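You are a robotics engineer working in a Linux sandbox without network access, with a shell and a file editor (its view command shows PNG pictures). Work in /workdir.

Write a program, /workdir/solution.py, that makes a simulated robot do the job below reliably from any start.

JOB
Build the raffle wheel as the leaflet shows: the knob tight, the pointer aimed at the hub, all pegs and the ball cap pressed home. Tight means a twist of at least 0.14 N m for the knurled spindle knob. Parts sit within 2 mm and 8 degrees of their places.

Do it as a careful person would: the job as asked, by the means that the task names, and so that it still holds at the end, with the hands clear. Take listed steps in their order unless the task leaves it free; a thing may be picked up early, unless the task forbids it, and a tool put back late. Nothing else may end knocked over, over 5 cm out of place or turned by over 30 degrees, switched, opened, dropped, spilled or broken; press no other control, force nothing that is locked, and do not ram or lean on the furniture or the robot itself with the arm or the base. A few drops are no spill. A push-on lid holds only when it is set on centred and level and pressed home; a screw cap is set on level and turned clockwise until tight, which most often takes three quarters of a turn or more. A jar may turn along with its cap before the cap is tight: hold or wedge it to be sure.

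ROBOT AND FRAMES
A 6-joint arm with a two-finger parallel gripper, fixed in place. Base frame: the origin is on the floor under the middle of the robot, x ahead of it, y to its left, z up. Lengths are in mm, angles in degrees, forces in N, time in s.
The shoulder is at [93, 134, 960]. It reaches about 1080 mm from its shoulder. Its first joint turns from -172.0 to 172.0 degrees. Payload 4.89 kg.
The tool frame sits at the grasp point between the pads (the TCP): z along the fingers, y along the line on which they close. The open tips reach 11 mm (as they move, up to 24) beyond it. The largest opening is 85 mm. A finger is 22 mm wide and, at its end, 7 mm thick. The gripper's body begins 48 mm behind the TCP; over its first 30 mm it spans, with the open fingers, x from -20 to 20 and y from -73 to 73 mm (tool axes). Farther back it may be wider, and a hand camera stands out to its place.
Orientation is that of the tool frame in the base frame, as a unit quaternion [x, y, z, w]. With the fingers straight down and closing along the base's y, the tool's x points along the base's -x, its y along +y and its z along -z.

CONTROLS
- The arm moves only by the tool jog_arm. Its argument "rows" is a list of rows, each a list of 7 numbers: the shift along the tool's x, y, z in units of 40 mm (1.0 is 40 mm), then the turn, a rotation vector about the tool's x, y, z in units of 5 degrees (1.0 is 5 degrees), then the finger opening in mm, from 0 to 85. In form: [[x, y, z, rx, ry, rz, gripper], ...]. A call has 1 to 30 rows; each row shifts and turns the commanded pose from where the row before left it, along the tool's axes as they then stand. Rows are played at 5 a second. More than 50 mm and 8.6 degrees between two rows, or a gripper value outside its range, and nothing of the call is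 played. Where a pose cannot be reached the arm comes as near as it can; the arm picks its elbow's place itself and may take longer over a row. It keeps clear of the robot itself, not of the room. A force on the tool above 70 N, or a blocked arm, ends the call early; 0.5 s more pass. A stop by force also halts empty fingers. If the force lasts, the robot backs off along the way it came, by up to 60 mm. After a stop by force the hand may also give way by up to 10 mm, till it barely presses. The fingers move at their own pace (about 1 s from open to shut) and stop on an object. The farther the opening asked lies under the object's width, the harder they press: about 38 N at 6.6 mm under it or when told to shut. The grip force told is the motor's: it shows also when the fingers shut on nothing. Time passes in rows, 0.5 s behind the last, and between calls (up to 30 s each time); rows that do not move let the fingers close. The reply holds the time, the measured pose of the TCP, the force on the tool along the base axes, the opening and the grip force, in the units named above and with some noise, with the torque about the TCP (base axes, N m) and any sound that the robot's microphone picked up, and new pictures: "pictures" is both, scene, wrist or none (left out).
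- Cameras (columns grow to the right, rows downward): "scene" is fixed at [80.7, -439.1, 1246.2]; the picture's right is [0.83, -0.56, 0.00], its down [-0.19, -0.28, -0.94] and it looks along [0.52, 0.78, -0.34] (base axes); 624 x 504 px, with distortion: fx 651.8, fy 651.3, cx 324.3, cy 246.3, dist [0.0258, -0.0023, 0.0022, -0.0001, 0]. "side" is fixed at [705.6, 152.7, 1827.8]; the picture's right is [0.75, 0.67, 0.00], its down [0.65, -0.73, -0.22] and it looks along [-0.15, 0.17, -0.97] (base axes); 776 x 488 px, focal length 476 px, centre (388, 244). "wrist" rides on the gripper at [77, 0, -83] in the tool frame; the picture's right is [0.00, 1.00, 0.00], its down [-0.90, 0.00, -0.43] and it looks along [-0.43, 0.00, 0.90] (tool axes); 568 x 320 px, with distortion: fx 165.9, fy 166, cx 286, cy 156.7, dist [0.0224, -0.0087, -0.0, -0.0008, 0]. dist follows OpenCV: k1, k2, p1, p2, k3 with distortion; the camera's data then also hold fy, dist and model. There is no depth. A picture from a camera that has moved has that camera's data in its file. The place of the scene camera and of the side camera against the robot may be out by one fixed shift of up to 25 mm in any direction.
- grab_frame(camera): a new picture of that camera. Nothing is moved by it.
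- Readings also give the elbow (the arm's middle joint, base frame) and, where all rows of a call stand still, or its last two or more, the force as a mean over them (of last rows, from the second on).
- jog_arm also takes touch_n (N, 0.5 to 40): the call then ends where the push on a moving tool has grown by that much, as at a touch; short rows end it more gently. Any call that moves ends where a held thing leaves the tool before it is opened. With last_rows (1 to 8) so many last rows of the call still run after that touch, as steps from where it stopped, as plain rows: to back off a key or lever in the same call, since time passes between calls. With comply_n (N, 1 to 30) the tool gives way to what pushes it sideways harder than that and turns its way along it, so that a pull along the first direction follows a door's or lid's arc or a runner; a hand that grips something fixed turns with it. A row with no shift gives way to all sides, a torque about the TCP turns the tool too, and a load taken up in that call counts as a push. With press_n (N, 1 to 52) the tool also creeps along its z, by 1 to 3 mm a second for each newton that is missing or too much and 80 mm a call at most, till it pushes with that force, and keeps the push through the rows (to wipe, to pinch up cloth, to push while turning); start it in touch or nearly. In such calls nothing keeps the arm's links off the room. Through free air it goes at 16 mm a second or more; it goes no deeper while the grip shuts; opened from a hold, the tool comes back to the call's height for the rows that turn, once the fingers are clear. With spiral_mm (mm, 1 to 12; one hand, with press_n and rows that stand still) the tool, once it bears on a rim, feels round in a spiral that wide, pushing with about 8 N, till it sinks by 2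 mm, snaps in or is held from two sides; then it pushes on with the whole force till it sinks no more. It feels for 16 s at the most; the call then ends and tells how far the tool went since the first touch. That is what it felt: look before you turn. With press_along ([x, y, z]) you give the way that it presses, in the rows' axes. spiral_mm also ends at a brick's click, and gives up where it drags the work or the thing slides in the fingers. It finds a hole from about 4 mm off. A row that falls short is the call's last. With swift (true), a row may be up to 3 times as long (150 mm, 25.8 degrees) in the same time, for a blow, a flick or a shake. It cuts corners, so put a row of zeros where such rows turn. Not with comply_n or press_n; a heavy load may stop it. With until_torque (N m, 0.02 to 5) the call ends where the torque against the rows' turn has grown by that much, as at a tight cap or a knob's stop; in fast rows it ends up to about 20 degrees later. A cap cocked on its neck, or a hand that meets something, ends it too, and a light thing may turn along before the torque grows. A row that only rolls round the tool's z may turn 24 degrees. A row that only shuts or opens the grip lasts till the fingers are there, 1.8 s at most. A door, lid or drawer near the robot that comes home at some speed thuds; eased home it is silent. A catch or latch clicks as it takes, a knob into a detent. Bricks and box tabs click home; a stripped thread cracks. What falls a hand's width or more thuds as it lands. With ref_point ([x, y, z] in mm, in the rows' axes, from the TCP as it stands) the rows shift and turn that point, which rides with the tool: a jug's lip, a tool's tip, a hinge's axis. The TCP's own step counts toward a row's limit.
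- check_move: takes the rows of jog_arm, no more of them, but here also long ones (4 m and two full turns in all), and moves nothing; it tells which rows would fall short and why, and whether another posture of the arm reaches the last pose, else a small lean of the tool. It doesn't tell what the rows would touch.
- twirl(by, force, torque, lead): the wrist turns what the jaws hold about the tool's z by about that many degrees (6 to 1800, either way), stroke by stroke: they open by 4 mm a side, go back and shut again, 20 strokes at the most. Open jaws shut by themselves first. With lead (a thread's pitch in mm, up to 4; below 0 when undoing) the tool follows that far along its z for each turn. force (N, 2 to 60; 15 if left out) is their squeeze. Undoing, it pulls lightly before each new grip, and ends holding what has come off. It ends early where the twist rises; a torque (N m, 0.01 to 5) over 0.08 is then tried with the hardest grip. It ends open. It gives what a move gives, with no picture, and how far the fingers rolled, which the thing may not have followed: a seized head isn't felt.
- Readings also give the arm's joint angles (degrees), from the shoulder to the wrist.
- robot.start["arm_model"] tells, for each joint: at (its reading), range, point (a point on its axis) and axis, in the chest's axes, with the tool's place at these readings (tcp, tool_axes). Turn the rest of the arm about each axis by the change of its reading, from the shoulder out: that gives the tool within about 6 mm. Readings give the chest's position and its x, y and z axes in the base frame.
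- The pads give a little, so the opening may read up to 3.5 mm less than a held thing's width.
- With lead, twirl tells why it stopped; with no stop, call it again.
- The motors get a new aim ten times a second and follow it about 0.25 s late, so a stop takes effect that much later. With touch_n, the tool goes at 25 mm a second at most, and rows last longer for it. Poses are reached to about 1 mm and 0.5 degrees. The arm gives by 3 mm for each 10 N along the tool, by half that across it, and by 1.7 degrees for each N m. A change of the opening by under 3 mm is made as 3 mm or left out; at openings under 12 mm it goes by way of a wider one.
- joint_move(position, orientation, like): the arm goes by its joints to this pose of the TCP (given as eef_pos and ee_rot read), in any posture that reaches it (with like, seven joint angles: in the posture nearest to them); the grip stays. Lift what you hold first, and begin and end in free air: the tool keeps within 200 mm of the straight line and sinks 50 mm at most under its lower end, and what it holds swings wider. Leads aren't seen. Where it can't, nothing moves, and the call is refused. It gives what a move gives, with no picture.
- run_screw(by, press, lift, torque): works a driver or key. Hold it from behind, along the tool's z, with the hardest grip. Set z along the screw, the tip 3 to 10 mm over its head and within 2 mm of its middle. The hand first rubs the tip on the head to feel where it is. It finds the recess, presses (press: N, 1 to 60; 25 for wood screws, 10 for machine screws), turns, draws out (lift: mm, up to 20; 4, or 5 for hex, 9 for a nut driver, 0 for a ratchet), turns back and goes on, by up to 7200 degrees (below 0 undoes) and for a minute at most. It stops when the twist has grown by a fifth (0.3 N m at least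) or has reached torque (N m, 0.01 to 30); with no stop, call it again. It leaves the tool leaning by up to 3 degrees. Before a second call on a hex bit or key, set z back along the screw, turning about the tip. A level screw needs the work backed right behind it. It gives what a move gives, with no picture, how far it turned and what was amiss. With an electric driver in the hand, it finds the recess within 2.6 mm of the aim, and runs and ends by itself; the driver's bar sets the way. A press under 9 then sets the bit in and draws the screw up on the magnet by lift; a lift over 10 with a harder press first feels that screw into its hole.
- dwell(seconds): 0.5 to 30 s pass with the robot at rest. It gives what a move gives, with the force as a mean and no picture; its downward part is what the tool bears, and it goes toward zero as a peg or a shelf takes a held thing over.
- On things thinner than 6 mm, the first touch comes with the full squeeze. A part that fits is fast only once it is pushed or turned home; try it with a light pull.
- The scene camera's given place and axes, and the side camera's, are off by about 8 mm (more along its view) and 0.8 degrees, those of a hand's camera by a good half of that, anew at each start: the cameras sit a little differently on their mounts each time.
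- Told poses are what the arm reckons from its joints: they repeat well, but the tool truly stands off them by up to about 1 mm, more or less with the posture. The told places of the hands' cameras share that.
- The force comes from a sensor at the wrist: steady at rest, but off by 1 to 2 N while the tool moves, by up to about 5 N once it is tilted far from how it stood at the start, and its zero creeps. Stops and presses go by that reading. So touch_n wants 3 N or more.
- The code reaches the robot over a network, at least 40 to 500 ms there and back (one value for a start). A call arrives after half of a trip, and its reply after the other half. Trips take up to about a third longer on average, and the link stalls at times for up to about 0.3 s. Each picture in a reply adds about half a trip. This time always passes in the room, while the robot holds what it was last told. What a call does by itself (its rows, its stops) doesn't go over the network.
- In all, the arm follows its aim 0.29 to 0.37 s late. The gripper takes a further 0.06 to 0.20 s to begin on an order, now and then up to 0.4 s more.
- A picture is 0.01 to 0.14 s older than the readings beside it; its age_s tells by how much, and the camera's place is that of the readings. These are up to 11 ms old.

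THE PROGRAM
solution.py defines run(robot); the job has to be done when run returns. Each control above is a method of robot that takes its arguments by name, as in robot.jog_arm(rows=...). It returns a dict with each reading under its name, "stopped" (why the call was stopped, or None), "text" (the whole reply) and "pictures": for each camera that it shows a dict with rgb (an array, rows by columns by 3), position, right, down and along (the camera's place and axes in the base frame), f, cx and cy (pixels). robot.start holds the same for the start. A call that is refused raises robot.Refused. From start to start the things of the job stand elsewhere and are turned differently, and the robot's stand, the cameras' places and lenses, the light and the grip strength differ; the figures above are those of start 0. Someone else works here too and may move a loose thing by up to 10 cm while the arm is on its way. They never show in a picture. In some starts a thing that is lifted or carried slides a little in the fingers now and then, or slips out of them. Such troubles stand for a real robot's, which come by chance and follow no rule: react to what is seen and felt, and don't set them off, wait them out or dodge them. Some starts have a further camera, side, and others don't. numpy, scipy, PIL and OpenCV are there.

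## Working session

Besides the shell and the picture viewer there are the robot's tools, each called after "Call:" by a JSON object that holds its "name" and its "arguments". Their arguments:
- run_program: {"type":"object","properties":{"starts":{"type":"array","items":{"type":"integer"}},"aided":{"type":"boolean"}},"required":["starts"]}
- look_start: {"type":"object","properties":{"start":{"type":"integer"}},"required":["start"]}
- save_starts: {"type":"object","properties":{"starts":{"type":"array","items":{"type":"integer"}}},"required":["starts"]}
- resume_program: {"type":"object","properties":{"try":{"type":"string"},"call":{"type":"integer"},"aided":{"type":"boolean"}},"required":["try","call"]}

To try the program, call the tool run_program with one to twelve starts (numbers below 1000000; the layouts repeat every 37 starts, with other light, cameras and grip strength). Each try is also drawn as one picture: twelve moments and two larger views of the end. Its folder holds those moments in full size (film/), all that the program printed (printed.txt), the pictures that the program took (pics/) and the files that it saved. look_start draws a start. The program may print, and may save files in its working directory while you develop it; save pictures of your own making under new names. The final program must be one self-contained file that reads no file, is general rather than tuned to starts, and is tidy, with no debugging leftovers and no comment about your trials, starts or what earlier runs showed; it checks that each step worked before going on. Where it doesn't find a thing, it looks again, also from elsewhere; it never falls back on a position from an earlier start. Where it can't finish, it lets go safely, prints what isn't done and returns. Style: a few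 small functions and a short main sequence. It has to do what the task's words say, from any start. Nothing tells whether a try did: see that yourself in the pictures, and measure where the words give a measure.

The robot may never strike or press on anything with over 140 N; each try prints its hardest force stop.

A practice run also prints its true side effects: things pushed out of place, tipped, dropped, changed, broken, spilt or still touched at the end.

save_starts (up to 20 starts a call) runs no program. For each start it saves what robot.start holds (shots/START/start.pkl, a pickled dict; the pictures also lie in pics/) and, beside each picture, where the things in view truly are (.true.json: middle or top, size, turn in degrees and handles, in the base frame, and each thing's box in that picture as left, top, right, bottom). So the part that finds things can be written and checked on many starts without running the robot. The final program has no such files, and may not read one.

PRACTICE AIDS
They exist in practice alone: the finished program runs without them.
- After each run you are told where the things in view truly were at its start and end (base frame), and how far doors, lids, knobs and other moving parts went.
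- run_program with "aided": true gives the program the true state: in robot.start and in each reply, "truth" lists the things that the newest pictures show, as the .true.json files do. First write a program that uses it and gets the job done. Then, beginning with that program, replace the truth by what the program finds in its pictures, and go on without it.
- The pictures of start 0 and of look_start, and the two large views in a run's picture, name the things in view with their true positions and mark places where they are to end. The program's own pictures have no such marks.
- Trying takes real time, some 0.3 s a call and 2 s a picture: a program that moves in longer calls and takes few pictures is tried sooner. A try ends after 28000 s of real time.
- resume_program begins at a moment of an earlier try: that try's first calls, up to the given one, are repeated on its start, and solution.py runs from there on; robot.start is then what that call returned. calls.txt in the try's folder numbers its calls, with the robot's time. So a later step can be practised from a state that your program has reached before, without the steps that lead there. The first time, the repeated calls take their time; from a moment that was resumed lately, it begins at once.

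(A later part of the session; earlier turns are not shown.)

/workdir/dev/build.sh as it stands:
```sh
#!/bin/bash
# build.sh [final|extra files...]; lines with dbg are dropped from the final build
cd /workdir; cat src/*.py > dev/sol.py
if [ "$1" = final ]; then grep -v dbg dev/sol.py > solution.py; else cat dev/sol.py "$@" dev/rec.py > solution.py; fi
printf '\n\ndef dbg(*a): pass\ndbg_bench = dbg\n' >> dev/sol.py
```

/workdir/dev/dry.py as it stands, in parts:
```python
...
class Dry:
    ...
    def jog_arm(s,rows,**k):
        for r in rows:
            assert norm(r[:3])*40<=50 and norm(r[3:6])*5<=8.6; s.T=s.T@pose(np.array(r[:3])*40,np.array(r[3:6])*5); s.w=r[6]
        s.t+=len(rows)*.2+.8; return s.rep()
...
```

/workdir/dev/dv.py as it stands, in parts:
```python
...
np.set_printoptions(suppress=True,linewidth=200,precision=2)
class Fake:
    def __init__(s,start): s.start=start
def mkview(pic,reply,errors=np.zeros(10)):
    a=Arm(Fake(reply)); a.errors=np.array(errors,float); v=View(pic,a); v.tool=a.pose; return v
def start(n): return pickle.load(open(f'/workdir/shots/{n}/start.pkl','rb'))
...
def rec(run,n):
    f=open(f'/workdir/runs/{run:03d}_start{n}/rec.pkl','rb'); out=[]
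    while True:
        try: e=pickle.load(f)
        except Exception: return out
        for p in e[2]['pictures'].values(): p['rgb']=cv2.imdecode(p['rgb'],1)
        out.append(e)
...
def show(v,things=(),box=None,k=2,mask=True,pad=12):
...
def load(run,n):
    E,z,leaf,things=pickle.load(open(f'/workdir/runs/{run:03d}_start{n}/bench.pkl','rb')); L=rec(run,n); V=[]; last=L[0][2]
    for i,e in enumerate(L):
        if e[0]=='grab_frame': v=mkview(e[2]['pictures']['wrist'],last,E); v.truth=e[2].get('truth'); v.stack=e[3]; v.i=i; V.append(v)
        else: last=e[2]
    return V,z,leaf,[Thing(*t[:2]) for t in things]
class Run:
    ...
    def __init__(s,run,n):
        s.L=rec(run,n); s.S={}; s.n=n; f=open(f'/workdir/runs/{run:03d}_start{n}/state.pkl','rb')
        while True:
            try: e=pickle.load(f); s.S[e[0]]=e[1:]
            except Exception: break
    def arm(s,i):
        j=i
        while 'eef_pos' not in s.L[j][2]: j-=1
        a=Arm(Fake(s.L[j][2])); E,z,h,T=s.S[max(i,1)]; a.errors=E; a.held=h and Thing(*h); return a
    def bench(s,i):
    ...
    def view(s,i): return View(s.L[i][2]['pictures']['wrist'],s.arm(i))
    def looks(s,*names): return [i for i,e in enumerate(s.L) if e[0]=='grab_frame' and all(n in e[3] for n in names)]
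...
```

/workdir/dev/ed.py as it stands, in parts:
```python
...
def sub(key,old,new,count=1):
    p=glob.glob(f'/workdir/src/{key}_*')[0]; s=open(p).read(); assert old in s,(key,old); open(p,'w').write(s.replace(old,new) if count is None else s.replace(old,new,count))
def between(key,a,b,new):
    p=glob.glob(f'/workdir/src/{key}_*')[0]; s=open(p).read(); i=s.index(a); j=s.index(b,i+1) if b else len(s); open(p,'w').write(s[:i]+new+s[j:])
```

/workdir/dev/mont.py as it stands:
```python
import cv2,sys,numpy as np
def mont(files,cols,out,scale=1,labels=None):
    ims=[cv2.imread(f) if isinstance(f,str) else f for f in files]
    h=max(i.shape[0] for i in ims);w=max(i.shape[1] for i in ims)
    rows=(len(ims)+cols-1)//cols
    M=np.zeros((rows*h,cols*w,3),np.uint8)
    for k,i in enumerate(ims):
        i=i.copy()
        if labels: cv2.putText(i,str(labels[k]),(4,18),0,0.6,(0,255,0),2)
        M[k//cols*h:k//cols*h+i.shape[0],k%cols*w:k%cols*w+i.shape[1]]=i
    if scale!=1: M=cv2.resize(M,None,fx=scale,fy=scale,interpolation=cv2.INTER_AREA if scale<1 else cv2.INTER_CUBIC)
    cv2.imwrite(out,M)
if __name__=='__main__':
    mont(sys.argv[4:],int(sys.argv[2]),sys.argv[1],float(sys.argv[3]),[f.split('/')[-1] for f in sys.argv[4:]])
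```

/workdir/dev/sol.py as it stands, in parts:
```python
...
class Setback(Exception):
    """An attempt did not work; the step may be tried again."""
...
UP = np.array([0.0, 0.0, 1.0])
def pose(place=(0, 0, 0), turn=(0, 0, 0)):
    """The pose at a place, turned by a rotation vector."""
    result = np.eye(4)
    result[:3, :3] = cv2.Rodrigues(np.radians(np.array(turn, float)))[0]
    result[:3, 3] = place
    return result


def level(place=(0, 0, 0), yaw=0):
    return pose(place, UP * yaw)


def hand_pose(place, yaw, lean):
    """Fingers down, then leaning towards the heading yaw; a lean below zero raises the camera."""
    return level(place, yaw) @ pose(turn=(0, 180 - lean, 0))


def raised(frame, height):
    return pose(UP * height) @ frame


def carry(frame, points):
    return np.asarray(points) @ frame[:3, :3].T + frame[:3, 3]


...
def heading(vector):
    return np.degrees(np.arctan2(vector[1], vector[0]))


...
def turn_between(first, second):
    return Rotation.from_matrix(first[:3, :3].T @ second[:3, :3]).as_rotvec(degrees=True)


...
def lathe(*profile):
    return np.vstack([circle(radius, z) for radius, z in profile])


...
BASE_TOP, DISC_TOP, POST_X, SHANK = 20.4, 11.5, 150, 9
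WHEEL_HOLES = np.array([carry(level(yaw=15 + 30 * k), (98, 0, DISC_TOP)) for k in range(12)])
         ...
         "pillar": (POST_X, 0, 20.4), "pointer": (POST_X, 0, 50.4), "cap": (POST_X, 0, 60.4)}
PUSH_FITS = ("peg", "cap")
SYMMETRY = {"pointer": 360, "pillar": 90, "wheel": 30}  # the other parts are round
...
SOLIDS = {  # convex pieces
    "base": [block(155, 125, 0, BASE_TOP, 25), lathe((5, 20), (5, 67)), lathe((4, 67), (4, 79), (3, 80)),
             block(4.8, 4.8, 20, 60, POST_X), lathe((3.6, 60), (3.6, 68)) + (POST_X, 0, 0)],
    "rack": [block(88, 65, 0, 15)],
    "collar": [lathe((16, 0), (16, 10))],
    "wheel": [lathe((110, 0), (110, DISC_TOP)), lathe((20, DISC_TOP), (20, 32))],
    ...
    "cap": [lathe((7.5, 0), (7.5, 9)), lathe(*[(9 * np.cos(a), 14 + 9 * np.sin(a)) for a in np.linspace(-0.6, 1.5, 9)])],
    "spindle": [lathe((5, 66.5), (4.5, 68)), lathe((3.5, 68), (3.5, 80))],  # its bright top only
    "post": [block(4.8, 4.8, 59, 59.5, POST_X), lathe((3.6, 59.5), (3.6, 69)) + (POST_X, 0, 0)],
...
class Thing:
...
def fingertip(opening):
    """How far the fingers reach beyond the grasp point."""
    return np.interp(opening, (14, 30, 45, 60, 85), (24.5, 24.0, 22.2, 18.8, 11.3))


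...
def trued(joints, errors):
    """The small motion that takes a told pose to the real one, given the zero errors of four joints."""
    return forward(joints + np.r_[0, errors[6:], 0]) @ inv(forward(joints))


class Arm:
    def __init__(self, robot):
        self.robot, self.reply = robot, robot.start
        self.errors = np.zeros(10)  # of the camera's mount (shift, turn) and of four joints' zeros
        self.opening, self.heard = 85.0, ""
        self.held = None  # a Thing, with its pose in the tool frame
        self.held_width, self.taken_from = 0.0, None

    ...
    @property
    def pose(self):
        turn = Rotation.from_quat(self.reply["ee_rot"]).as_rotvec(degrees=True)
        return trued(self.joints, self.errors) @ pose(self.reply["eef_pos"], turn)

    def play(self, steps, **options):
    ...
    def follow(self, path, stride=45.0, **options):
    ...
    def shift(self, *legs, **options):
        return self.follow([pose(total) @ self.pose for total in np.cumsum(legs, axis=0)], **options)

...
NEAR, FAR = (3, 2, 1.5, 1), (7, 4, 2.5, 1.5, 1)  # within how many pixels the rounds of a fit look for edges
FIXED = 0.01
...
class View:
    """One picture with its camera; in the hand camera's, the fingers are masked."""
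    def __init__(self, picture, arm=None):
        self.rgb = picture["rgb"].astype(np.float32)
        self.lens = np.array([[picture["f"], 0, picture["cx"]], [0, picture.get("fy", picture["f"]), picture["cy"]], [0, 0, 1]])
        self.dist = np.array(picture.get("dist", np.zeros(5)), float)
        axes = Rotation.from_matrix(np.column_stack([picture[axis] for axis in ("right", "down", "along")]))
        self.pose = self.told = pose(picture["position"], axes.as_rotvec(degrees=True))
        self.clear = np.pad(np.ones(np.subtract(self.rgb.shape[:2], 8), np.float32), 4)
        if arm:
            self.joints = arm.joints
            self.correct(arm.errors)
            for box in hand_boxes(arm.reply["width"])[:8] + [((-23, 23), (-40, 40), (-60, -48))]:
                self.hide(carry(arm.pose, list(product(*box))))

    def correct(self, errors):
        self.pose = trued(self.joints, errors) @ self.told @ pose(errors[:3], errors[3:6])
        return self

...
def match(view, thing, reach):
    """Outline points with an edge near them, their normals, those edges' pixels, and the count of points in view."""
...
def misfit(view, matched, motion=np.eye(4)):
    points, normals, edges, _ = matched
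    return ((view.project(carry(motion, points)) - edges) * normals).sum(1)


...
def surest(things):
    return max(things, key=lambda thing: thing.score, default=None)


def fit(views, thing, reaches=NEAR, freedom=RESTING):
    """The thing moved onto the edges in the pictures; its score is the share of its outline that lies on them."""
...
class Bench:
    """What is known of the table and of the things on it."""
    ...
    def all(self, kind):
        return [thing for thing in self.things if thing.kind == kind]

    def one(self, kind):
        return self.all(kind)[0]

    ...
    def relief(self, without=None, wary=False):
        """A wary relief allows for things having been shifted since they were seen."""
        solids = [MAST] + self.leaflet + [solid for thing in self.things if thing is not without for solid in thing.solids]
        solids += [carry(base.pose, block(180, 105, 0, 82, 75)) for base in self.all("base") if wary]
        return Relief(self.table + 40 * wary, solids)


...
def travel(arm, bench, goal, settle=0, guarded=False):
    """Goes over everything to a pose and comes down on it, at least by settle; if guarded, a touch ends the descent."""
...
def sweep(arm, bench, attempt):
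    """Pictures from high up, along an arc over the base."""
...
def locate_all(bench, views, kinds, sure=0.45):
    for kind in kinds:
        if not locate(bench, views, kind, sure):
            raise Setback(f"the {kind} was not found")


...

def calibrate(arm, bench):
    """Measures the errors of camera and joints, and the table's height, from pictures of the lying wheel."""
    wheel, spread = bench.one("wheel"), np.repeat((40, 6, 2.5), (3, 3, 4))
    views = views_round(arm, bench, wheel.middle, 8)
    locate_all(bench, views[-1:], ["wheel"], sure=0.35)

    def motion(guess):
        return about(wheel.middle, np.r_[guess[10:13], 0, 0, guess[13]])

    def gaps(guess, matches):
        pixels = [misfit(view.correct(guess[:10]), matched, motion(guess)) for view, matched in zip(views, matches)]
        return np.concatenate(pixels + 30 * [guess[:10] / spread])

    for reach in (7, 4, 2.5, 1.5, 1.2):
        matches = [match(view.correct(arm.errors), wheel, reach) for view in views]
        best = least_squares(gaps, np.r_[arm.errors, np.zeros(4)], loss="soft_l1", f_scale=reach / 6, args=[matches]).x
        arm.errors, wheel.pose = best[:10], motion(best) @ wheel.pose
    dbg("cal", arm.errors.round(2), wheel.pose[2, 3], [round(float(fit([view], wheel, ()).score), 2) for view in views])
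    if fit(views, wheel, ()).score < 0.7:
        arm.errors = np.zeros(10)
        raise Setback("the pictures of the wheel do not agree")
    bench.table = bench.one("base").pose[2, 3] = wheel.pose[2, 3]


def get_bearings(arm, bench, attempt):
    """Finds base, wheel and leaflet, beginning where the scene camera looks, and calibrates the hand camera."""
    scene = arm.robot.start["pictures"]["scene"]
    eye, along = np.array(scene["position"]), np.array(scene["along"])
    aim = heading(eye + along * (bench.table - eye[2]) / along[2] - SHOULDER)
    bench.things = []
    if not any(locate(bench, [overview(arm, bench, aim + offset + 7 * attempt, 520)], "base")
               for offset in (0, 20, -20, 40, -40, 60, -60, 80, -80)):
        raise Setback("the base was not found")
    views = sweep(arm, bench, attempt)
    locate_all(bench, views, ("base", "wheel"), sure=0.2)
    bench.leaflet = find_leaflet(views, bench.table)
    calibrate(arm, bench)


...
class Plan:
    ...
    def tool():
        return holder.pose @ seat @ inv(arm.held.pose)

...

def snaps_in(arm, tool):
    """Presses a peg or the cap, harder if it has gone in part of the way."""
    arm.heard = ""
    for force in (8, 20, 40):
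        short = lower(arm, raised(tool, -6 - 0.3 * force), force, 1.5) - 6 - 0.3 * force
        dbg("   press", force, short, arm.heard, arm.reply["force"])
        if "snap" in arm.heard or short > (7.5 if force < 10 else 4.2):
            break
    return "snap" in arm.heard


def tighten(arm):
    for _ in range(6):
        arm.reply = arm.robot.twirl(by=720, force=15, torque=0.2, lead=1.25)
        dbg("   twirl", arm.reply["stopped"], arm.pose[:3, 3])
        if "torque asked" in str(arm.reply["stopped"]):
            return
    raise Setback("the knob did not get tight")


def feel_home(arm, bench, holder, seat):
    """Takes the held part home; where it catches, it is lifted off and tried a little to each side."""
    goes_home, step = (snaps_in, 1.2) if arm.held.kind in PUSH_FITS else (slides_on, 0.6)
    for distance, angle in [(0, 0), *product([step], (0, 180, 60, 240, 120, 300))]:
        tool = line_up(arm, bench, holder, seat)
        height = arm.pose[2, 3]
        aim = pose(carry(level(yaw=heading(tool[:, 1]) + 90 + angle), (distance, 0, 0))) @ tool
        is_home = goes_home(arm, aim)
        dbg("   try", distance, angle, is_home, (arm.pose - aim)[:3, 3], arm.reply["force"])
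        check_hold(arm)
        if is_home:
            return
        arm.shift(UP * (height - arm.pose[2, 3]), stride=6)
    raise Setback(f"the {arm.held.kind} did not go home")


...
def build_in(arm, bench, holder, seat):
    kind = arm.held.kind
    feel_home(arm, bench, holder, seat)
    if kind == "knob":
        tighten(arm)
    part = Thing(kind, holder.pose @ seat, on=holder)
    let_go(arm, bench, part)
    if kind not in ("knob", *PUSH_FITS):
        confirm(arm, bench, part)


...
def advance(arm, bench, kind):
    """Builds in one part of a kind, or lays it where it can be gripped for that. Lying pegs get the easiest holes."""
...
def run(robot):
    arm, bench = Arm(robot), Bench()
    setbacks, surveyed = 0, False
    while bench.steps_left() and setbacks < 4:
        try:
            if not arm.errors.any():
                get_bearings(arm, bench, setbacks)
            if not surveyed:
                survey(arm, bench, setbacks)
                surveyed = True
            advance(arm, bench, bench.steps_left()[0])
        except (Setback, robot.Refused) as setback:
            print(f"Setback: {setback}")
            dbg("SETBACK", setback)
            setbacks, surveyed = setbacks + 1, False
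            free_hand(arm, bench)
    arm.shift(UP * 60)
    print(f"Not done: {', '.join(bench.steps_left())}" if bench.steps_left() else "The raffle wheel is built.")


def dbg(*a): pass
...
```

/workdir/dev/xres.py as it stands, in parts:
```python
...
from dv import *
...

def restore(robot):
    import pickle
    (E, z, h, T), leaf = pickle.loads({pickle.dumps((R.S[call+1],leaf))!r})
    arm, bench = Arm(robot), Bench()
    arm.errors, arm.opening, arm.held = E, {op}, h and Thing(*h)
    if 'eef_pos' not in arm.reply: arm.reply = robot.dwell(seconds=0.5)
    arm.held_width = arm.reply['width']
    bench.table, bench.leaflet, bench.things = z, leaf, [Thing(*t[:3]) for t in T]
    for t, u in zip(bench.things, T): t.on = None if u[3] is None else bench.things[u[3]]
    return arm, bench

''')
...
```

View /tmp/a.png

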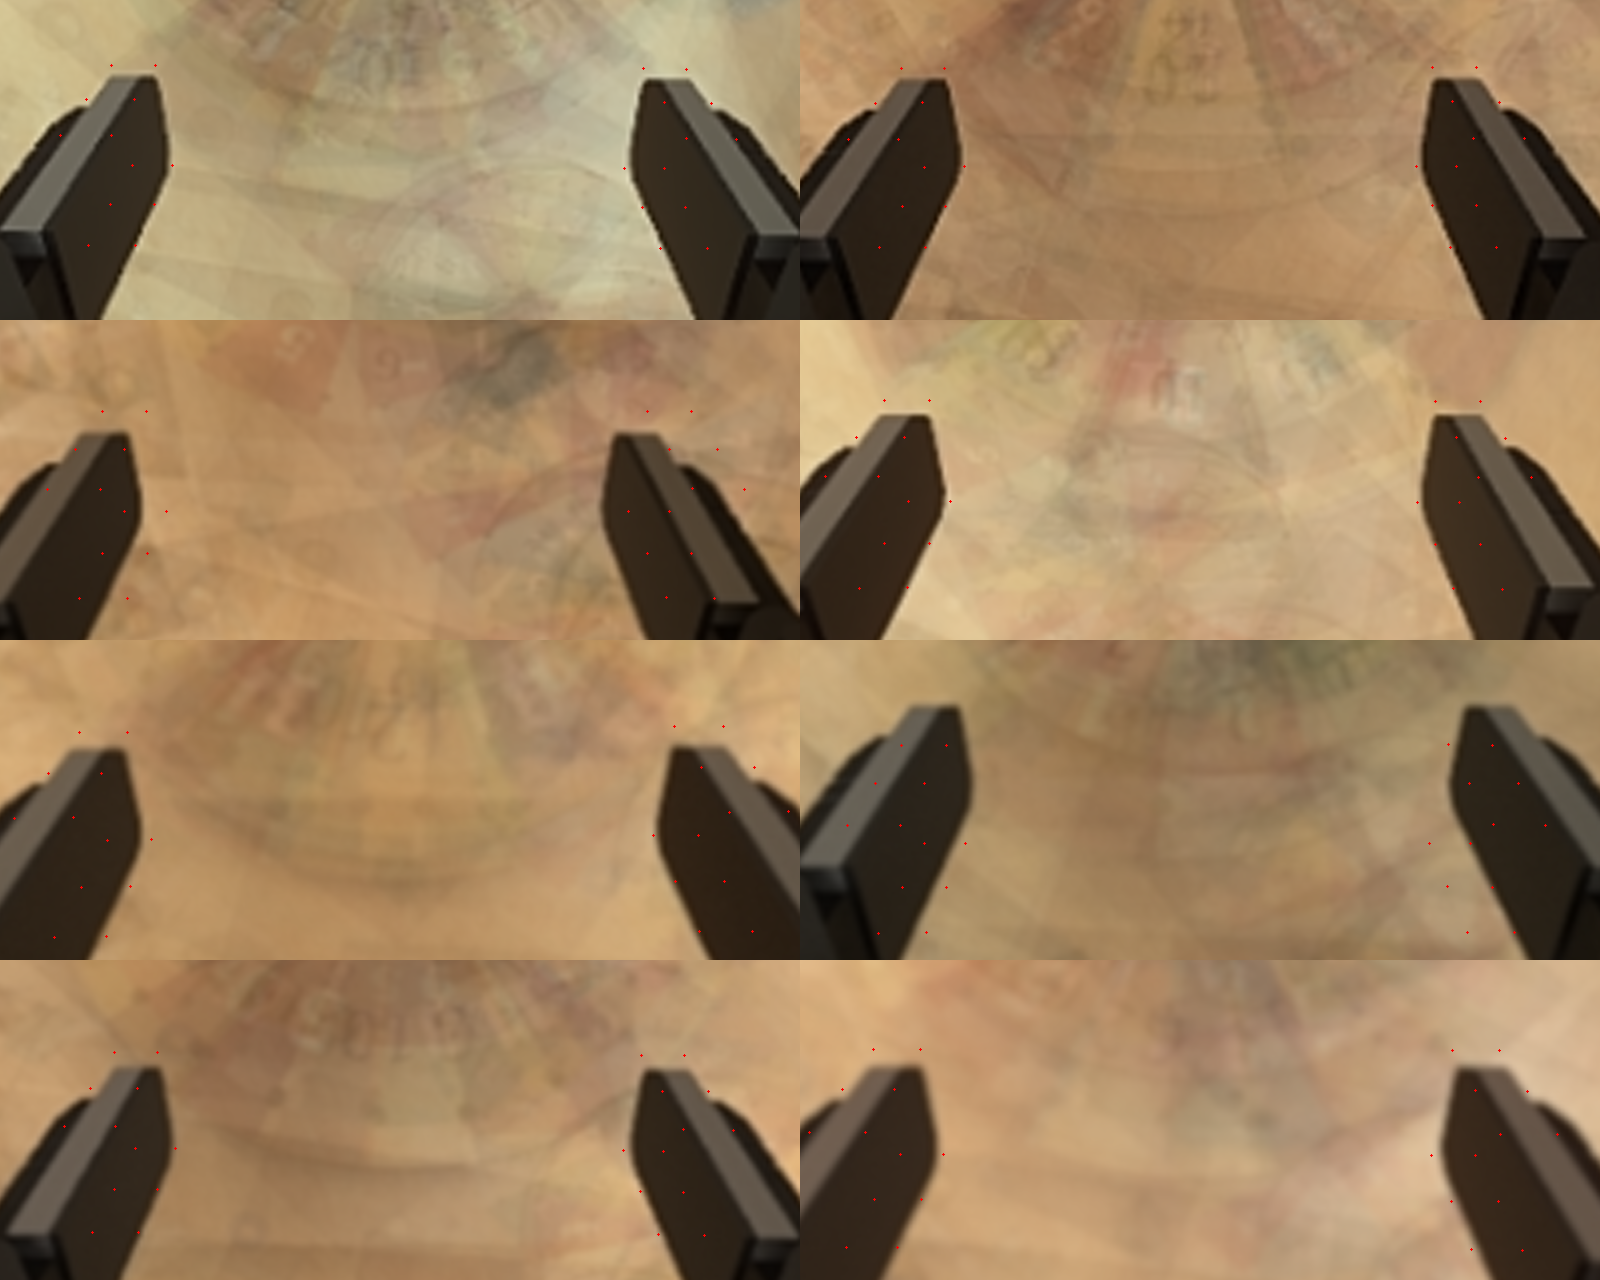

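```bash
cd /workdir && cat > /tmp/v6.py <<'E'
import sys; sys.path.insert(0,'/workdir/dev')
from dv import *
Ms=[]
for n in range(37):
    s=start(n); v=mkview(s['pictures']['wrist'],s); M=inv(v.tool)@v.pose; Ms.append([*M[:3,3],*turn_between(np.eye(4),M)])
print(np.mean(Ms,0),np.std(Ms,0))
D=pickle.load(open('/workdir/dev/calviews.pkl','rb'))
MOUNT=pose(np.mean(Ms,0)[:3],np.mean(Ms,0)[3:])
def geo(g):
    xa,xb,y0,y1,tip,back,zb,x0=g
    SOLIDS['fingers']=[np.array([(x0+i*x,s*y,z) for i in (1,-1) for y in (y0,y1) for x,z in ((xa,tip),(xb,tip-zb),(xb,back))]) for s in (1,-1)]
g=np.array([8.5,11,42.6,50,11.3,-26,12,0]); geo(g)
FV={}
for n,d in D.items():
    v=View(d['V'][0][0]); v.rgb=np.mean([p['rgb'] for p,_ in d['sw']],0).astype(np.float32); v.pose=MOUNT@pose(d['E'][:3],d['E'][3:6]); FV[n]=v
good=[n for n in D if D[n]['E'].any()]
FR=(20,20,20,FIXED,FIXED,FIXED)
T={n:fit([FV[n]],Thing('fingers',np.eye(4)),FAR,FR) for n in good}
def score(g):
    geo(g); tot=0
    for n in good:
        t=fit([FV[n]],T[n],(2,1),FR); m=match(FV[n],t,1.5); r=misfit(FV[n],m); tot+=np.exp(-(r/.45)**2).sum()/len(m[3])
    return tot/len(good)
best=score(g)
for step in (.8,.4,.2,.1):
  for it in range(2):
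    for k in (0,1,2,3,5,6):
        for s in (1,-1):
            while True:
                h=g.copy(); h[k]+=s*step*(3 if k==6 else 1); c=score(h)
                if c<=best: break
                g,best=h,c
  print(g,best,flush=True)
geo(g); out=[]; ims=[]
for n in good:
    t=fit([FV[n]],T[n],NEAR,FR); out.append(t.pose[:3,3]); print(n,round(t.score,2),t.pose[:3,3],t.pose[:3,3]@MOUNT[:3,:3])
    if len(ims)<4: ims.append(show(FV[n],[t],box=[174,165,394,275],k=3.6,mask=False))
print(np.mean(out,0),np.std(out,0),np.std(out@MOUNT[:3,:3],0))
cv2.imwrite('/tmp/a.png',np.vstack([np.hstack(ims[k:k+2]) for k in range(0,len(ims),2)]))
E
python /tmp/v6.py
```

```text
[ 76.9   -0.08 -82.48 -20.   -20.    88.37] [0.58 0.65 0.18 0.06 0.07 0.06]
[ 10.1  11.8  43.4  49.2  11.3 -26.   14.4   0. ] 0.5809964072210518
[ 10.5  11.8  43.4  49.2  11.3 -26.4  15.6   0. ] 0.5963992265902937
[ 10.5  11.6  43.4  49.4  11.3 -26.2  14.4   0. ] 0.6379121465054725
[ 10.4  11.4  43.3  49.4  11.3 -26.2  14.4   0. ] 0.6587958579029699
100 0.8 [-0.65 -0.07  0.99] [-0.07  0.16  1.17]
102 0.81 [-0.22  0.32  0.51] [ 0.32 -0.02  0.55]
103 0.8 [-0.56 -0.01  0.81] [-0.01  0.16  0.97]
104 0.84 [-0.31  0.34  0.57] [0.34 0.04 0.65]
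106 0.81 [0.07 0.42 0.2 ] [ 0.42 -0.15  0.15]
107 0.81 [-0.46  0.05  0.51] [0.05 0.2  0.66]
108 0.83 [-0.48 -0.24  0.51] [-0.24  0.22  0.66]
109 0.76 [-0.34 -0.4  -0.19] [-0.4   0.39 -0.02]
110 0.85 [-0.26  0.02  0.59] [ 0.02 -0.02  0.64]
112 0.74 [-0.08  0.19  0.54] [ 0.19 -0.16  0.52]
113 0.82 [-0.46 -0.01  0.66] [-0.01  0.13  0.79]
114 0.84 [-0.13  0.09  0.48] [ 0.09 -0.09  0.49]
115 0.79 [-0.14 -0.06 -0.38] [-0.06  0.29 -0.28]
116 0.74 [ 0.02  0.11 -0.22] [ 0.11  0.08 -0.21]
117 0.78 [-0.33 -0.12  0.4 ] [-0.12  0.13  0.5 ]
[-0.29  0.04  0.4 ] [0.2  0.21 0.37] [0.21 0.15 0.4 ]
```

View /tmp/a.png

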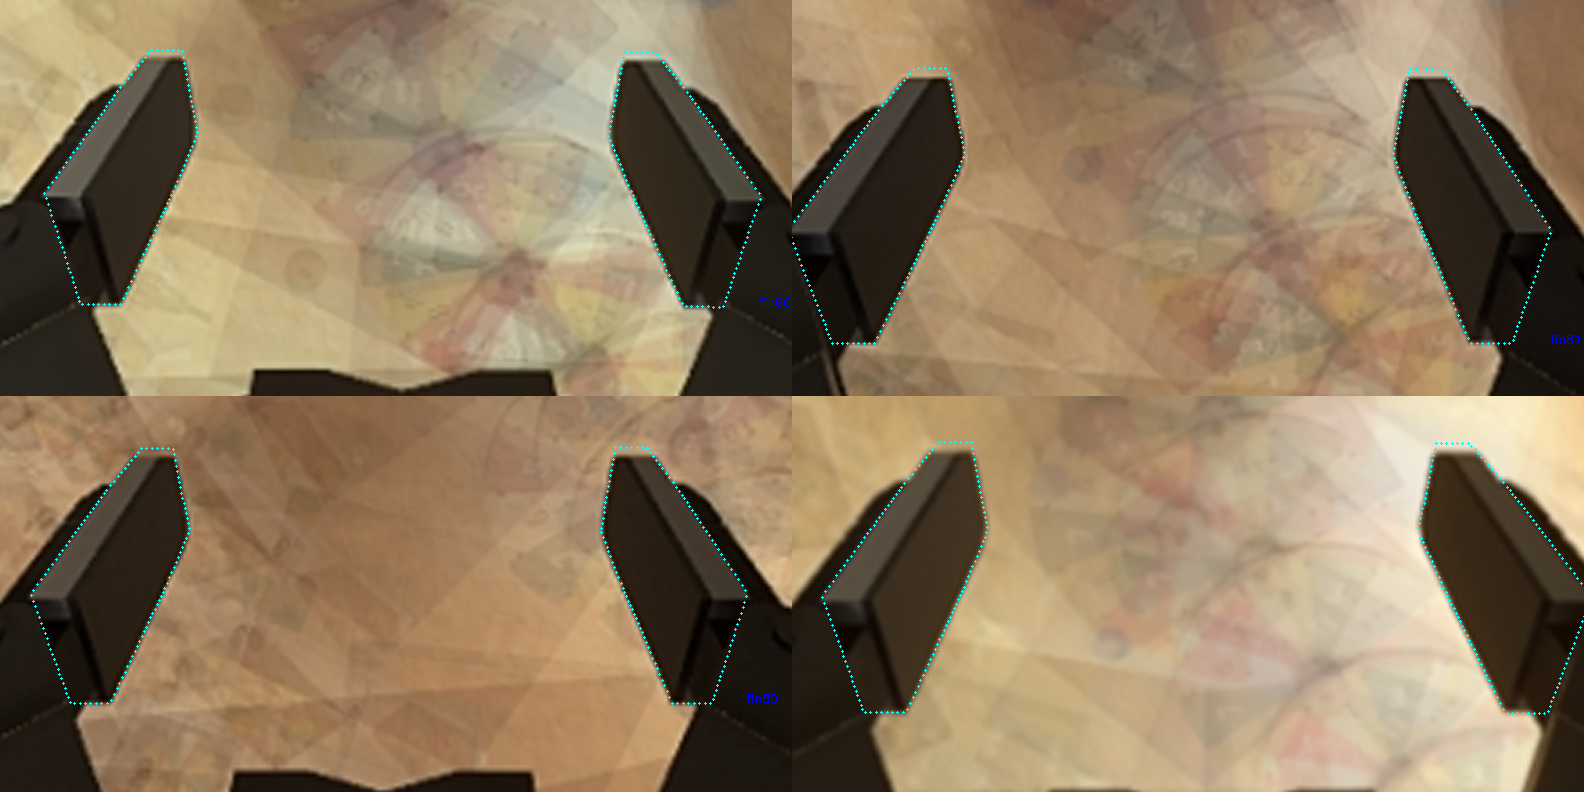

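```bash
cd /workdir && cat > /tmp/v7.py <<'E'
import sys; sys.path.insert(0,'/workdir/dev')
from dv import *
from collections import defaultdict
for n in (0,1,2,3,4,5):
    s=start(n); v=mkview(s['pictures']['wrist'],s); M=inv(v.tool)@v.pose; print(n,M[:3,3],s['eef_pos'],s['pictures']['wrist']['position'])
M0=None
for run,n in ((16,117),(15,117),(15,115),(15,107),(15,111)):
    R=Run(run,n); G=defaultdict(list)
    for i in R.looks():
        j=i
        while 'eef_pos' not in R.L[j][2]: j-=1
        v=mkview(R.L[i][2]['pictures']['wrist'],R.L[j][2]); M=inv(v.tool)@v.pose
        if M0 is None: M0=pose((0,0,0),(-20,-20,88.37))
        G[' '.join(R.L[j][3][-5:-2])].append([*M[:3,3],*turn_between(M0,M)])
    print(run,n,list(R.L[i][2].keys()))
    for k,a in G.items(): print('  ',k,len(a),np.mean(a,0),np.std(a,0))
E
python /tmp/v7.py
```

```text
0 [ 76.7   1.1 -82.4] [560.1, 15.4, 1064.0] [ 483.4   16.5 1146.4]
1 [ 76.3   -0.55 -82.5 ] [215.8, 504.8, 1055.2] [ 139.5  504.4 1137.7]
2 [ 76.1   0.1 -82.3] [545.2, 129.9, 1003.6] [ 469.1  130.  1085.9]
3 [ 77.5   0.9 -82.5] [127.7, -488.1, 1058.2] [  50.2 -487.2 1140.7]
4 [ 77.4   -0.51 -82.5 ] [440.0, 214.9, 1086.0] [ 362.6  214.4 1168.5]
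5 [ 76.93  -0.77 -82.85] [538.5, -24.8, 1020.5] [ 461.4  -25.4 1103.2]
16 117 ['stopped', 'text', 'taken', 'truth', 'pictures']
   _run_module_as_main _run_code 1 [ 76.53  -0.44 -83.18  -0.1    0.03  -0.01] [0. 0. 0. 0. 0. 0.]
   <module> run run 13 [ 76.32  -0.44 -83.2   -0.07   0.03   0.03] [0.14 0.16 0.21 0.05 0.05 0.04]
15 117 ['stopped', 'text', 'taken', 'truth', 'pictures']
   <genexpr> overview travel 1 [ 76.57   0.55 -82.81   0.18  -0.05   0.01] [0. 0. 0. 0. 0. 0.]
   sweep overview travel 40 [ 77.17   0.55 -82.5    0.06  -0.01   0.04] [0.4  0.28 0.28 0.11 0.06 0.06]
   calibrate views_round travel 8 [ 76.78   0.03 -82.51   0.01  -0.01   0.03] [0.28 0.57 0.35 0.1  0.06 0.06]
   survey views_round travel 12 [ 76.84  -0.14 -82.62  -0.01  -0.01   0.04] [0.3  0.59 0.36 0.1  0.05 0.05]
   survey look_at travel 32 [ 76.36  -0.27 -82.71  -0.03  -0.     0.03] [0.38 0.49 0.31 0.09 0.09 0.07]
   take_hold reach_for travel 24 [ 76.75  -0.06 -82.6    0.     0.     0.04] [0.57 0.42 0.31 0.08 0.06 0.07]
   advance pick_up shift 11 [ 76.86  -0.01 -82.59  -0.04  -0.03   0.06] [0.47 0.35 0.35 0.08 0.07 0.07]
   feel_home line_up travel 76 [ 76.43  -0.25 -82.96  -0.03   0.02   0.02] [0.27 0.53 0.36 0.08 0.06 0.05]
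   build_in let_go shift 3 [ 76.99  -0.32 -82.61  -0.08  -0.06   0.03] [0.15 0.17 0.02 0.04 0.05 0.02]
   build_in feel_home shift 27 [ 76.36  -0.18 -83.12  -0.04   0.04   0.02] [0.32 0.47 0.28 0.07 0.05 0.05]
15 115 ['stopped', 'text', 'taken', 'truth', 'pictures']
   <genexpr> overview travel 1 [ 76.19   0.86 -83.     0.16   0.01   0.09] [0. 0. 0. 0. 0. 0.]
   sweep overview travel 40 [ 76.99   0.67 -82.68  -0.    -0.01   0.05] [0.51 0.25 0.33 0.14 0.06 0.07]
   calibrate views_round travel 8 [ 76.96  -0.01 -82.4    0.    -0.02  -0.04] [0.43 0.62 0.19 0.09 0.08 0.04]
   survey views_round travel 12 [ 76.73   0.12 -82.5    0.    -0.02   0.02] [0.24 0.43 0.28 0.08 0.08 0.09]
   survey look_at travel 32 [ 76.65  -0.42 -82.66  -0.03  -0.03   0.02] [0.56 0.6  0.36 0.09 0.12 0.06]
   take_hold reach_for travel 18 [ 77.32   0.07 -82.71   0.03  -0.06  -0.01] [0.32 0.59 0.3  0.07 0.06 0.05]
   advance pick_up shift 8 [ 77.36   0.15 -82.62   0.02  -0.05  -0.04] [0.26 0.52 0.25 0.07 0.05 0.04]
   feel_home line_up travel 64 [ 76.58   0.   -82.88  -0.01   0.01   0.02] [0.32 0.6  0.26 0.07 0.06 0.05]
   build_in let_go shift 3 [ 77.13   0.64 -82.64   0.06   0.01   0.  ] [0.34 0.42 0.23 0.06 0.04 0.02]
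   build_in feel_home shift 24 [ 76.37  -0.03 -82.9    0.01   0.01   0.02] [0.24 0.65 0.28 0.06 0.05 0.05]
15 107 ['stopped', 'text', 'taken', 'truth', 'pictures']
   <genexpr> overview travel 1 [ 76.53  -0.41 -82.78  -0.03   0.04  -0.01] [0. 0. 0. 0. 0. 0.]
   sweep overview travel 40 [ 76.9   -0.62 -82.53  -0.03   0.01  -0.04] [0.74 0.23 0.39 0.14 0.07 0.07]
   calibrate views_round travel 8 [ 76.53  -0.11 -82.54   0.04  -0.01  -0.1 ] [0.63 0.54 0.55 0.05 0.05 0.05]
   survey views_round travel 12 [ 76.75   0.3  -82.59  -0.01  -0.02  -0.06] [0.31 0.65 0.28 0.06 0.05 0.07]
   survey look_at travel 32 [ 77.15   0.58 -82.43   0.01  -0.02  -0.06] [0.43 0.45 0.28 0.11 0.11 0.07]
   take_hold reach_for travel 18 [ 76.82   0.33 -82.57   0.04   0.03  -0.03] [0.4  0.58 0.33 0.05 0.04 0.03]
   advance pick_up shift 8 [ 76.83   0.51 -82.58   0.03   0.05  -0.02] [0.4  0.49 0.15 0.04 0.04 0.05]
   feel_home line_up travel 66 [ 76.58   0.45 -82.66   0.02  -0.04  -0.04] [0.3  0.42 0.36 0.05 0.06 0.05]
   build_in feel_home shift 25 [ 76.52   0.62 -82.71   0.04  -0.04  -0.03] [0.31 0.3  0.38 0.05 0.04 0.05]
   build_in let_go shift 3 [ 76.24   0.05 -82.44   0.01   0.06   0.01] [0.12 0.48 0.18 0.03 0.05 0.04]
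15 111 ['stopped', 'text', 'taken', 'truth', 'pictures']
   <genexpr> overview travel 4 [ 79.31   0.96 -81.21  -0.01  -0.04  -0.02] [0.32 0.32 0.08 0.04 0.02 0.04]
   sweep overview travel 32 [ 79.23   0.8  -81.29  -0.08  -0.02  -0.01] [0.5  0.34 0.2  0.07 0.04 0.07]
   calibrate views_round travel 32 [ 78.59   0.1  -81.59   0.03   0.01  -0.04] [0.57 0.78 0.37 0.05 0.05 0.05]
```

```bash
cd /workdir && cat > /tmp/v8.py <<'E'
import sys; sys.path.insert(0,'/workdir/dev')
from dv import *
for run,n in ((15,117),(15,115),(15,107),(15,111),(15,110)):
    R=Run(run,n); A=[]; b=[]; K=[]
    for i in R.looks():
        j=i
        while 'eef_pos' not in R.L[j][2]: j-=1
        v=mkview(R.L[i][2]['pictures']['wrist'],R.L[j][2]); A.append(np.c_[v.tool[:3,:3],np.eye(3)]); b.append(v.pose[:3,3]-v.tool[:3,3]); K.append('line_up' in R.L[j][3] or 'reach_for' in R.L[j][3])
    x=np.linalg.lstsq(np.vstack(A),np.concatenate(b),rcond=None)[0]; r=np.array(b)-np.array(A)@x; K=np.array(K)
    print(n,x,r[K].std(0) if K.any() else '',r[~K].std(0))
E
python /tmp/v8.py
```

```text
117 [ 76.92   0.02 -83.04  -0.19  -0.65  -0.47] [0.16 0.2  0.17] [0.25 0.28 0.24]
115 [ 76.9    0.02 -82.99  -0.41  -0.57  -0.39] [0.17 0.17 0.17] [0.32 0.32 0.27]
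107 [ 76.91   0.02 -83.04   0.72  -0.21  -0.49] [0.19 0.17 0.23] [0.35 0.38 0.26]
111 [ 78.82   0.02 -82.1   -0.23  -1.    -0.65]  [0.28 0.25 0.19]
110 [ 76.87   0.01 -83.05   0.43  -0.53  -0.45] [0.19 0.17 0.17] [0.21 0.21 0.17]
```

```bash
cd /workdir
cat dev/ed.py; cat > /tmp/e.py <<'E'
import sys; sys.path.insert(0,'/workdir/dev')
from ed import *
sub('c','''        self.errors = np.zeros(10)  # of''','''        self.mount = inv(self.told) @ View(robot.start["pictures"]["wrist"]).pose  # the camera in the tool frame
        self.errors = np.zeros(10)  # of''')
sub('c','''    def pose(self):
        turn = Rotation.from_quat(self.reply["ee_rot"]).as_rotvec(degrees=True)
        return trued(self.joints, self.errors) @ pose(self.reply["eef_pos"], turn)
''','''    def told(self):
        return pose(self.reply["eef_pos"], Rotation.from_quat(self.reply["ee_rot"]).as_rotvec(degrees=True))

    @property
    def pose(self):
        return trued(self.joints, self.errors) @ self.told
''')
sub('d','''        self.pose = self.told = pose(picture''','''        self.pose = pose(picture''')
sub('d','''            self.joints = arm.joints
''','''            self.joints, self.told = arm.joints, arm.told @ arm.mount
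''')
sub('b','''    "spindle": [lathe((5, 66.5)''','''    "fingers": [np.array([(i * x, side * y, z) for i in (1, -1) for y in (43.3, 49.4)  # wide open, in the tool frame
                          for x, z in ((9.3, 11), (11.4, 0), (11.4, -26))]) for side in (1, -1)],
    "spindle": [lathe((5, 66.5)''')
sub('g','''def calibrate(arm, bench):''','''def place_camera(arm, views):
    """Measures roughly where the camera sits, from the open fingers, which stand out in the mean of the pictures."""
    blend = copy(views[0])
    blend.rgb, blend.clear, blend.pose = np.mean([view.rgb for view in views], 0), np.ones_like(blend.clear), arm.mount
    starts = [Thing("fingers", pose(shift)) for shift in product((-5, 0, 5), repeat=3)]
    fingers = surest(fit([blend], start, FAR, (20, 20, 20, FIXED, FIXED, FIXED)) for start in starts)
    dbg("fingers", fingers.score, -fingers.pose[:3, 3] @ arm.mount[:3, :3])
    if fingers.score > 0.5:
        arm.errors[:3] = -fingers.pose[:3, 3] @ arm.mount[:3, :3]
    return [view.correct(arm.errors) for view in views]


def calibrate(arm, bench):''')
sub('g','''    views = sweep(arm, bench, attempt)
    locate_all(bench, views, ("base", "wheel"), sure=0.2)''','''    views = place_camera(arm, sweep(arm, bench, attempt))
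    locate_all(bench, views, ("base", "wheel"), sure=0.2)''')
sub('j','arm.errors.any()','arm.errors.all()')
between('i','def snaps_in','def tighten','''def press(arm, tool, limit, deepest):
    """Goes down step by step till the part snaps in or resists; returns how far it sank under load."""
    unloaded, heights, push = arm.reply["force"][2], [], 0
    while push < limit and arm.pose[2, 3] > tool[2, 3] + deepest and "snap" not in arm.heard and len(heights) < 25:
        if not arm.shift(-UP * np.clip((limit + 1 - push) / 4, 1.1, 2.5)):
            break
        push = arm.reply["force"][2] - unloaded
        heights += [arm.pose[2, 3]] * bool(heights or push > 1.8)
        dbg("   press", limit, arm.pose[2, 3] - tool[2, 3], push, arm.heard)
    return np.ptp(heights or [0])


def sinks_in(arm, tool):
    """Tries a peg or the cap with a push that cannot slide it in the fingers; if it enters, it is pushed on."""
    arm.heard = ""
    arm.follow([raised(tool, SHANK + 1.8), raised(tool, SHANK - SAG[arm.held.kind] / 2)], 3)
    if press(arm, tool, 8, -1) < 1.6 and arm.pose[2, 3] > tool[2, 3] + 2:
        return False
    press(arm, tool, 22, -SAG[arm.held.kind] - 1)
    return True


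def press_home(arm, bench, part):
    """Presses on a part's top with the shut fingertips."""
    top = carry(part.pose, UP * SOLIDS[part.kind][-1][:, 2].max())
    choices = list(product(range(0, 360, 30), (0, 15)))
    tools = [hand_pose(top, yaw, lean) @ pose(-UP * fingertip(0)) for yaw, lean in choices]
    cost, joints = bench.relief(without=part).cost(tools, 0, 50)
    tool = tools[np.argmin(cost + [9 * lean for _, lean in choices] + 0.2 * np.nan_to_num(np.abs(joints - arm.joints).max(1)))]
    arm.opening = 0
    travel(arm, bench, raised(tool, 9), settle=6, guarded=True)
    press(arm, tool, 48, -SAG[part.kind] - 3)
    arm.shift(UP * 40, stride=10)
    if "snap" not in arm.heard:
        raise Setback(f"the {part.kind} did not snap home")


''')
sub('i','(snaps_in, 1.2)','(sinks_in, 1.2)')
sub('i','''        is_home = goes_home(arm, aim)
''','''        for drop in (3, 4.7):  # each step corrects the side error that the last one left
            arm.follow([raised(aim, height - drop - aim[2, 3])], 2)
        dbg("   aimed", (arm.pose - aim)[:3, 3])
        is_home = goes_home(arm, aim)
''')
sub('i','''    if kind not in ("knob", *PUSH_FITS):
        confirm''','''    if kind in SAG and "snap" not in arm.heard:
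        press_home(arm, bench, part)
    if kind not in ("knob", *SAG):
        confirm''')
sub('i','in PUSH_FITS','in SAG')
sub('b','PUSH_FITS = ("peg", "cap")','SAG = {"peg": 4, "cap": 0}  # the parts that snap in, and how far their seat gives way under the push')
E
python /tmp/e.py; grep -n PUSH_FITS src/*.py
python - <<'E'
s=open('/workdir/dev/dv.py').read()
s=s.replace("""class Fake:
    def __init__(s,start): s.start=start
""","""MOUNT=pose((76.9,0,-83.03),(-20,-20,88.37))
class Fake:
    def __init__(s,start):
        T=pose(start['eef_pos'],Rotation.from_quat(start['ee_rot']).as_rotvec(degrees=True))@MOUNT
        s.start={**start,'pictures':{**start.get('pictures',{}),'wrist':dict(rgb=np.zeros((9,9,3)),f=1,cx=0,cy=0,position=T[:3,3],right=T[:3,0],down=T[:3,1],along=T[:3,2])}}
class Real:
    def __init__(s,start): s.start=start
""")
s=s.replace("s.L=rec(run,n); s.S={};","s.L=rec(run,n); s.mount=Arm(Real(s.L[0][2])).mount if run>17 and s.L[0][2].get('time_s')==0 else MOUNT; s.S={};")
s=s.replace("a=Arm(Fake(s.L[j][2])); E,z","a=Arm(Fake(s.L[j][2])); a.mount=s.mount; E,z")
open('/workdir/dev/dv.py','w').write(s)
s=open('/workdir/dev/xres.py').read()
s=s.replace("(E, z, h, T), leaf = pickle.loads({pickle.dumps((R.S[call+1],leaf))!r})\n    arm, bench = Arm(robot), Bench()","(E, z, h, T), leaf, mount = pickle.loads({pickle.dumps((R.S[call+1],leaf,R.mount))!r})\n    robot.start = robot.jog_arm(rows=[[0, 0, 0, 0, 0, 0, {op}]], pictures='both')\n    arm, bench = Arm(robot), Bench(); arm.mount = mount")
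s=s.replace("    if 'eef_pos' not in arm.reply: arm.reply = robot.dwell(seconds=0.5)\n","")
open('/workdir/dev/xres.py','w').write(s)
E
cat > dev/x1.py <<'E'
def run(robot):
    arm, bench = restore(robot)
    bench.table += 0.45
    for t in bench.things: t.pose = pose((.19, .65, .47)) @ t.pose
    wheel = bench.one('wheel')
    P0 = arm.pose @ arm.held.pose
    k = norm(carry(wheel.pose, WHEEL_HOLES) - P0[:3, 3], axis=1).argmin()
    seat = level(WHEEL_HOLES[k] - SHANK * UP, heading(P0[:, 0]) - heading(wheel.pose[:, 0]))
    build_in(arm, bench, wheel, seat)
    for _ in range(5):
        advance(arm, bench, 'peg')
E
dev/build.sh; python dev/xres.py 15 117 237 dev/x1.py
cat > /tmp/v9.py <<'E'
import sys; sys.path.insert(0,'/workdir/dev')
from dv import *
import time
sol.dbg=print
D=pickle.load(open('/workdir/dev/calviews.pkl','rb'))
for n,d in D.items():
    if n>=106:
        a=Arm(Fake(d['sw'][0][1])); t=time.time(); place_camera(a,[mkview(*v) for v in d['sw'][-8:]]); print(n,d['E'][:3],round(time.time()-t,1))
E
python /tmp/v9.py
```

```text
import glob
def sub(key,old,new,count=1):
    p=glob.glob(f'/workdir/src/{key}_*')[0]; s=open(p).read(); assert old in s,(key,old); open(p,'w').write(s.replace(old,new) if count is None else s.replace(old,new,count))
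def between(key,a,b,new):
    p=glob.glob(f'/workdir/src/{key}_*')[0]; s=open(p).read(); i=s.index(a); j=s.index(b,i+1) if b else len(s); open(p,'w').write(s[:i]+new+s[j:])
fingers 0.8155375008294306 [-1.02 -0.64  0.25]
106 [-1.09 -0.23 -0.35] 0.3
fingers 0.8136296424069119 [3.25 1.19 1.08]
107 [3.93 1.7  1.12] 0.3
fingers 0.7791319909717106 [3.01 2.33 6.99]
108 [3.78 2.66 7.01] 0.3
fingers 0.738033938942582 [0.17 1.21 9.53]
109 [0.91 1.52 9.49] 0.3
fingers 0.7699623488426655 [0.66 2.18 0.05]
110 [0.76 1.9  0.07] 0.3
fingers 0.8562443542124786 [-2.02  6.33  0.83]
111 [0. 0. 0.] 0.3
fingers 0.7311116115766874 [-1.94  2.21 -7.52]
112 [-0.61  0.89 -7.23] 0.3
fingers 0.816355797810994 [-0.2  -1.82 -4.15]
113 [-0.43 -1.58 -4.01] 0.3
fingers 0.818841232048875 [ 0.13 -2.17  2.25]
114 [-0.89 -1.71  1.98] 0.3
fingers 0.7927488509472319 [1.93 0.67 7.32]
115 [2.46 0.89 6.56] 0.3
fingers 0.7663376813600951 [ 2.23  1.   -3.75]
116 [ 2.03  2.04 -4.76] 0.3
fingers 0.7898049220941381 [0.91 4.07 2.3 ]
117 [0.86 4.55 2.18] 0.3
```

Call:
{"name": "resume_program", "arguments": {"try": "015_start117", "call": 237, "aided": true}}

```text
start 117: the program ran to its end; ended at 1037 s after 295 calls; force stops 0; side effects: none; picture: runs/017_start117/film.png
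truly, at the start (base frame, mm): raffle wheel base middle [500.0, 440.0, 790.0], turned 0.0 degrees; brass thrust collar middle [703.0, 327.0, 755.0], turned -125.0 degrees; number wheel middle [161.0, 395.0, 766.0], turned 21.0 degrees; blue fibre washer middle [949.0, 370.0, 752.0], turned -36.0 degrees; green pillar middle [600.0, 271.0, 765.0], turned 44.0 degrees; brass pointer middle [743.0, 383.0, 755.0], turned -177.0 degrees; knurled spindle knob middle [772.0, 289.0, 760.0], turned -23.0 degrees; wheel peg middle [721.0, 459.0, 772.0], turned 0.0 degrees; wheel peg middle [767.0, 459.0, 772.0], turned 0.0 degrees; wheel peg middle [803.0, 398.0, 756.0], turned 111.0 degrees; wheel peg middle [820.0, 303.0, 756.0], turned -90.0 degrees; wheel peg middle [721.0, 505.0, 772.0], turned 0.0 degrees; wheel peg middle [767.0, 505.0, 772.0], turned 0.0 degrees; wheel peg middle [813.0, 505.0, 772.0], turned 0.0 degrees; wheel peg middle [873.0, 385.0, 756.0], turned 46.0 degrees; wheel peg middle [721.0, 551.0, 772.0], turned 0.0 degrees
truly, at the end (base frame, mm): raffle wheel base middle [499.0, 439.0, 790.0], turned 0.0 degrees; number wheel middle [474.0, 438.0, 797.0], turned 30.0 degrees; blue fibre washer middle [475.0, 439.0, 815.0], turned -76.0 degrees; green pillar middle [600.0, 271.0, 765.0], turned 44.0 degrees; brass pointer middle [743.0, 383.0, 755.0], turned -177.0 degrees; knurled spindle knob middle [474.0, 439.0, 829.0], turned 13.0 degrees; wheel peg middle [406.0, 508.0, 801.0], turned -14.0 degrees; wheel peg middle [500.0, 533.0, 801.0], turned 0.0 degrees; wheel peg middle [569.0, 412.0, 801.0], turned 88.0 degrees; wheel peg middle [499.0, 344.0, 800.0], turned -61.0 degrees; wheel peg middle [544.0, 507.0, 801.0], turned -15.0 degrees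; wheel peg middle [767.0, 505.0, 772.0], turned 0.0 degrees; wheel peg middle [569.0, 463.0, 801.0], turned -16.0 degrees; wheel peg middle [405.0, 370.0, 801.0], turned 108.0 degrees; wheel peg middle [721.0, 551.0, 772.0], turned 0.0 degrees; wheel peg middle [767.0, 551.0, 772.0], turned 0.0 degrees
cpu 12
```

```bash
cd /workdir; cat > dev/pegs.py <<'E'
"pegs.py run [start]: one line per push-fit attempt"
import sys,glob,re
for d in sorted(glob.glob(f'/workdir/runs/{int(sys.argv[1]):03d}_start{sys.argv[2] if len(sys.argv)>2 else "*"}')):
    print('==',d[-8:],end=''); lim=None; on=False
    for l in open(d+'/dbg.txt'):
        w=l.replace('[',' ').replace(']',' ').split()
        if 'cost' in w: on=w[2] in('peg','cap'); lim=None
        if not on: continue
        if 'cost' in w: print(f'\n{w[0]} t{w[1]} {w[2]} {"L" if "True" in w else "S"}',end=' ')
        elif w[2]=='aimed': print(f'aim({float(w[3]):.1f},{float(w[4]):.1f})',end=' '); lim=None
        elif w[2]=='press':
            if w[3]!=lim: lim=w[3]; print(f'<{lim}>',end='')
            print(f'{float(w[4]):.1f}:{float(w[5]):.0f}'+('S' if 'snap' in l else ''),end=' ')
        elif w[2]=='SETBACK': print(' '.join(w[2:]),end=' ')
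    print()
E
python dev/pegs.py 17
```

```text
== start117
47 t695 peg L aim(-0.2,-0.9) <8>5.3:1 3.6:1 3.1:4 2.7:6 2.6:9 aim(0.2,0.1) <8>5.2:1 3.2:1 2.4:3 1.9:6 0.8:6 0.2:8 -0.1:8 <22>-1.4:3 -2.5:7 -3.6:9 -5.2:10 <48>6.4:-1 4.4:-1 1.5:0 0.4:2 0.0:7 -0.4:12 -1.0:15 -1.8:19 -2.1:23 -5.9:20S 
105 t778 peg S aim(-1.1,0.3) <8>5.9:4 5.7:6 5.4:8 5.6:8 2.5:4 1.7:7 1.3:8 -0.6:6 -0.7:6 -2.2:7S 
134 t819 peg S aim(0.2,0.4) <8>5.6:1 4.6:3 3.2:4 2.5:5 2.2:6 1.8:7 -0.6:7 -0.7:7 -2.7:7S 
162 t860 peg S aim(0.5,0.1) <8>6.0:2 5.8:4 5.6:8 aim(-0.1,0.4) <8>6.8:3 6.6:6 6.4:8 aim(0.6,0.2) <8>6.4:2 6.0:6 5.7:9 aim(0.0,0.4) <8>6.2:3 6.4:6 6.0:8 aim(-0.4,0.5) <8>6.6:4 6.4:6 6.2:8 aim(0.4,-0.3) <8>6.2:3 5.8:7 3.5:4 2.9:5 2.4:6 2.2:7 1.5:9 <22>-1.9:-2S 
254 t980 peg S aim(0.1,0.3) <8>5.2:0 4.8:5 4.7:8 4.7:10 aim(0.4,1.1) <8>5.6:2 4.0:3 3.7:4 2.4:4 2.0:6 1.3:8 1.0:8 <22>-3.0:-2S 
```

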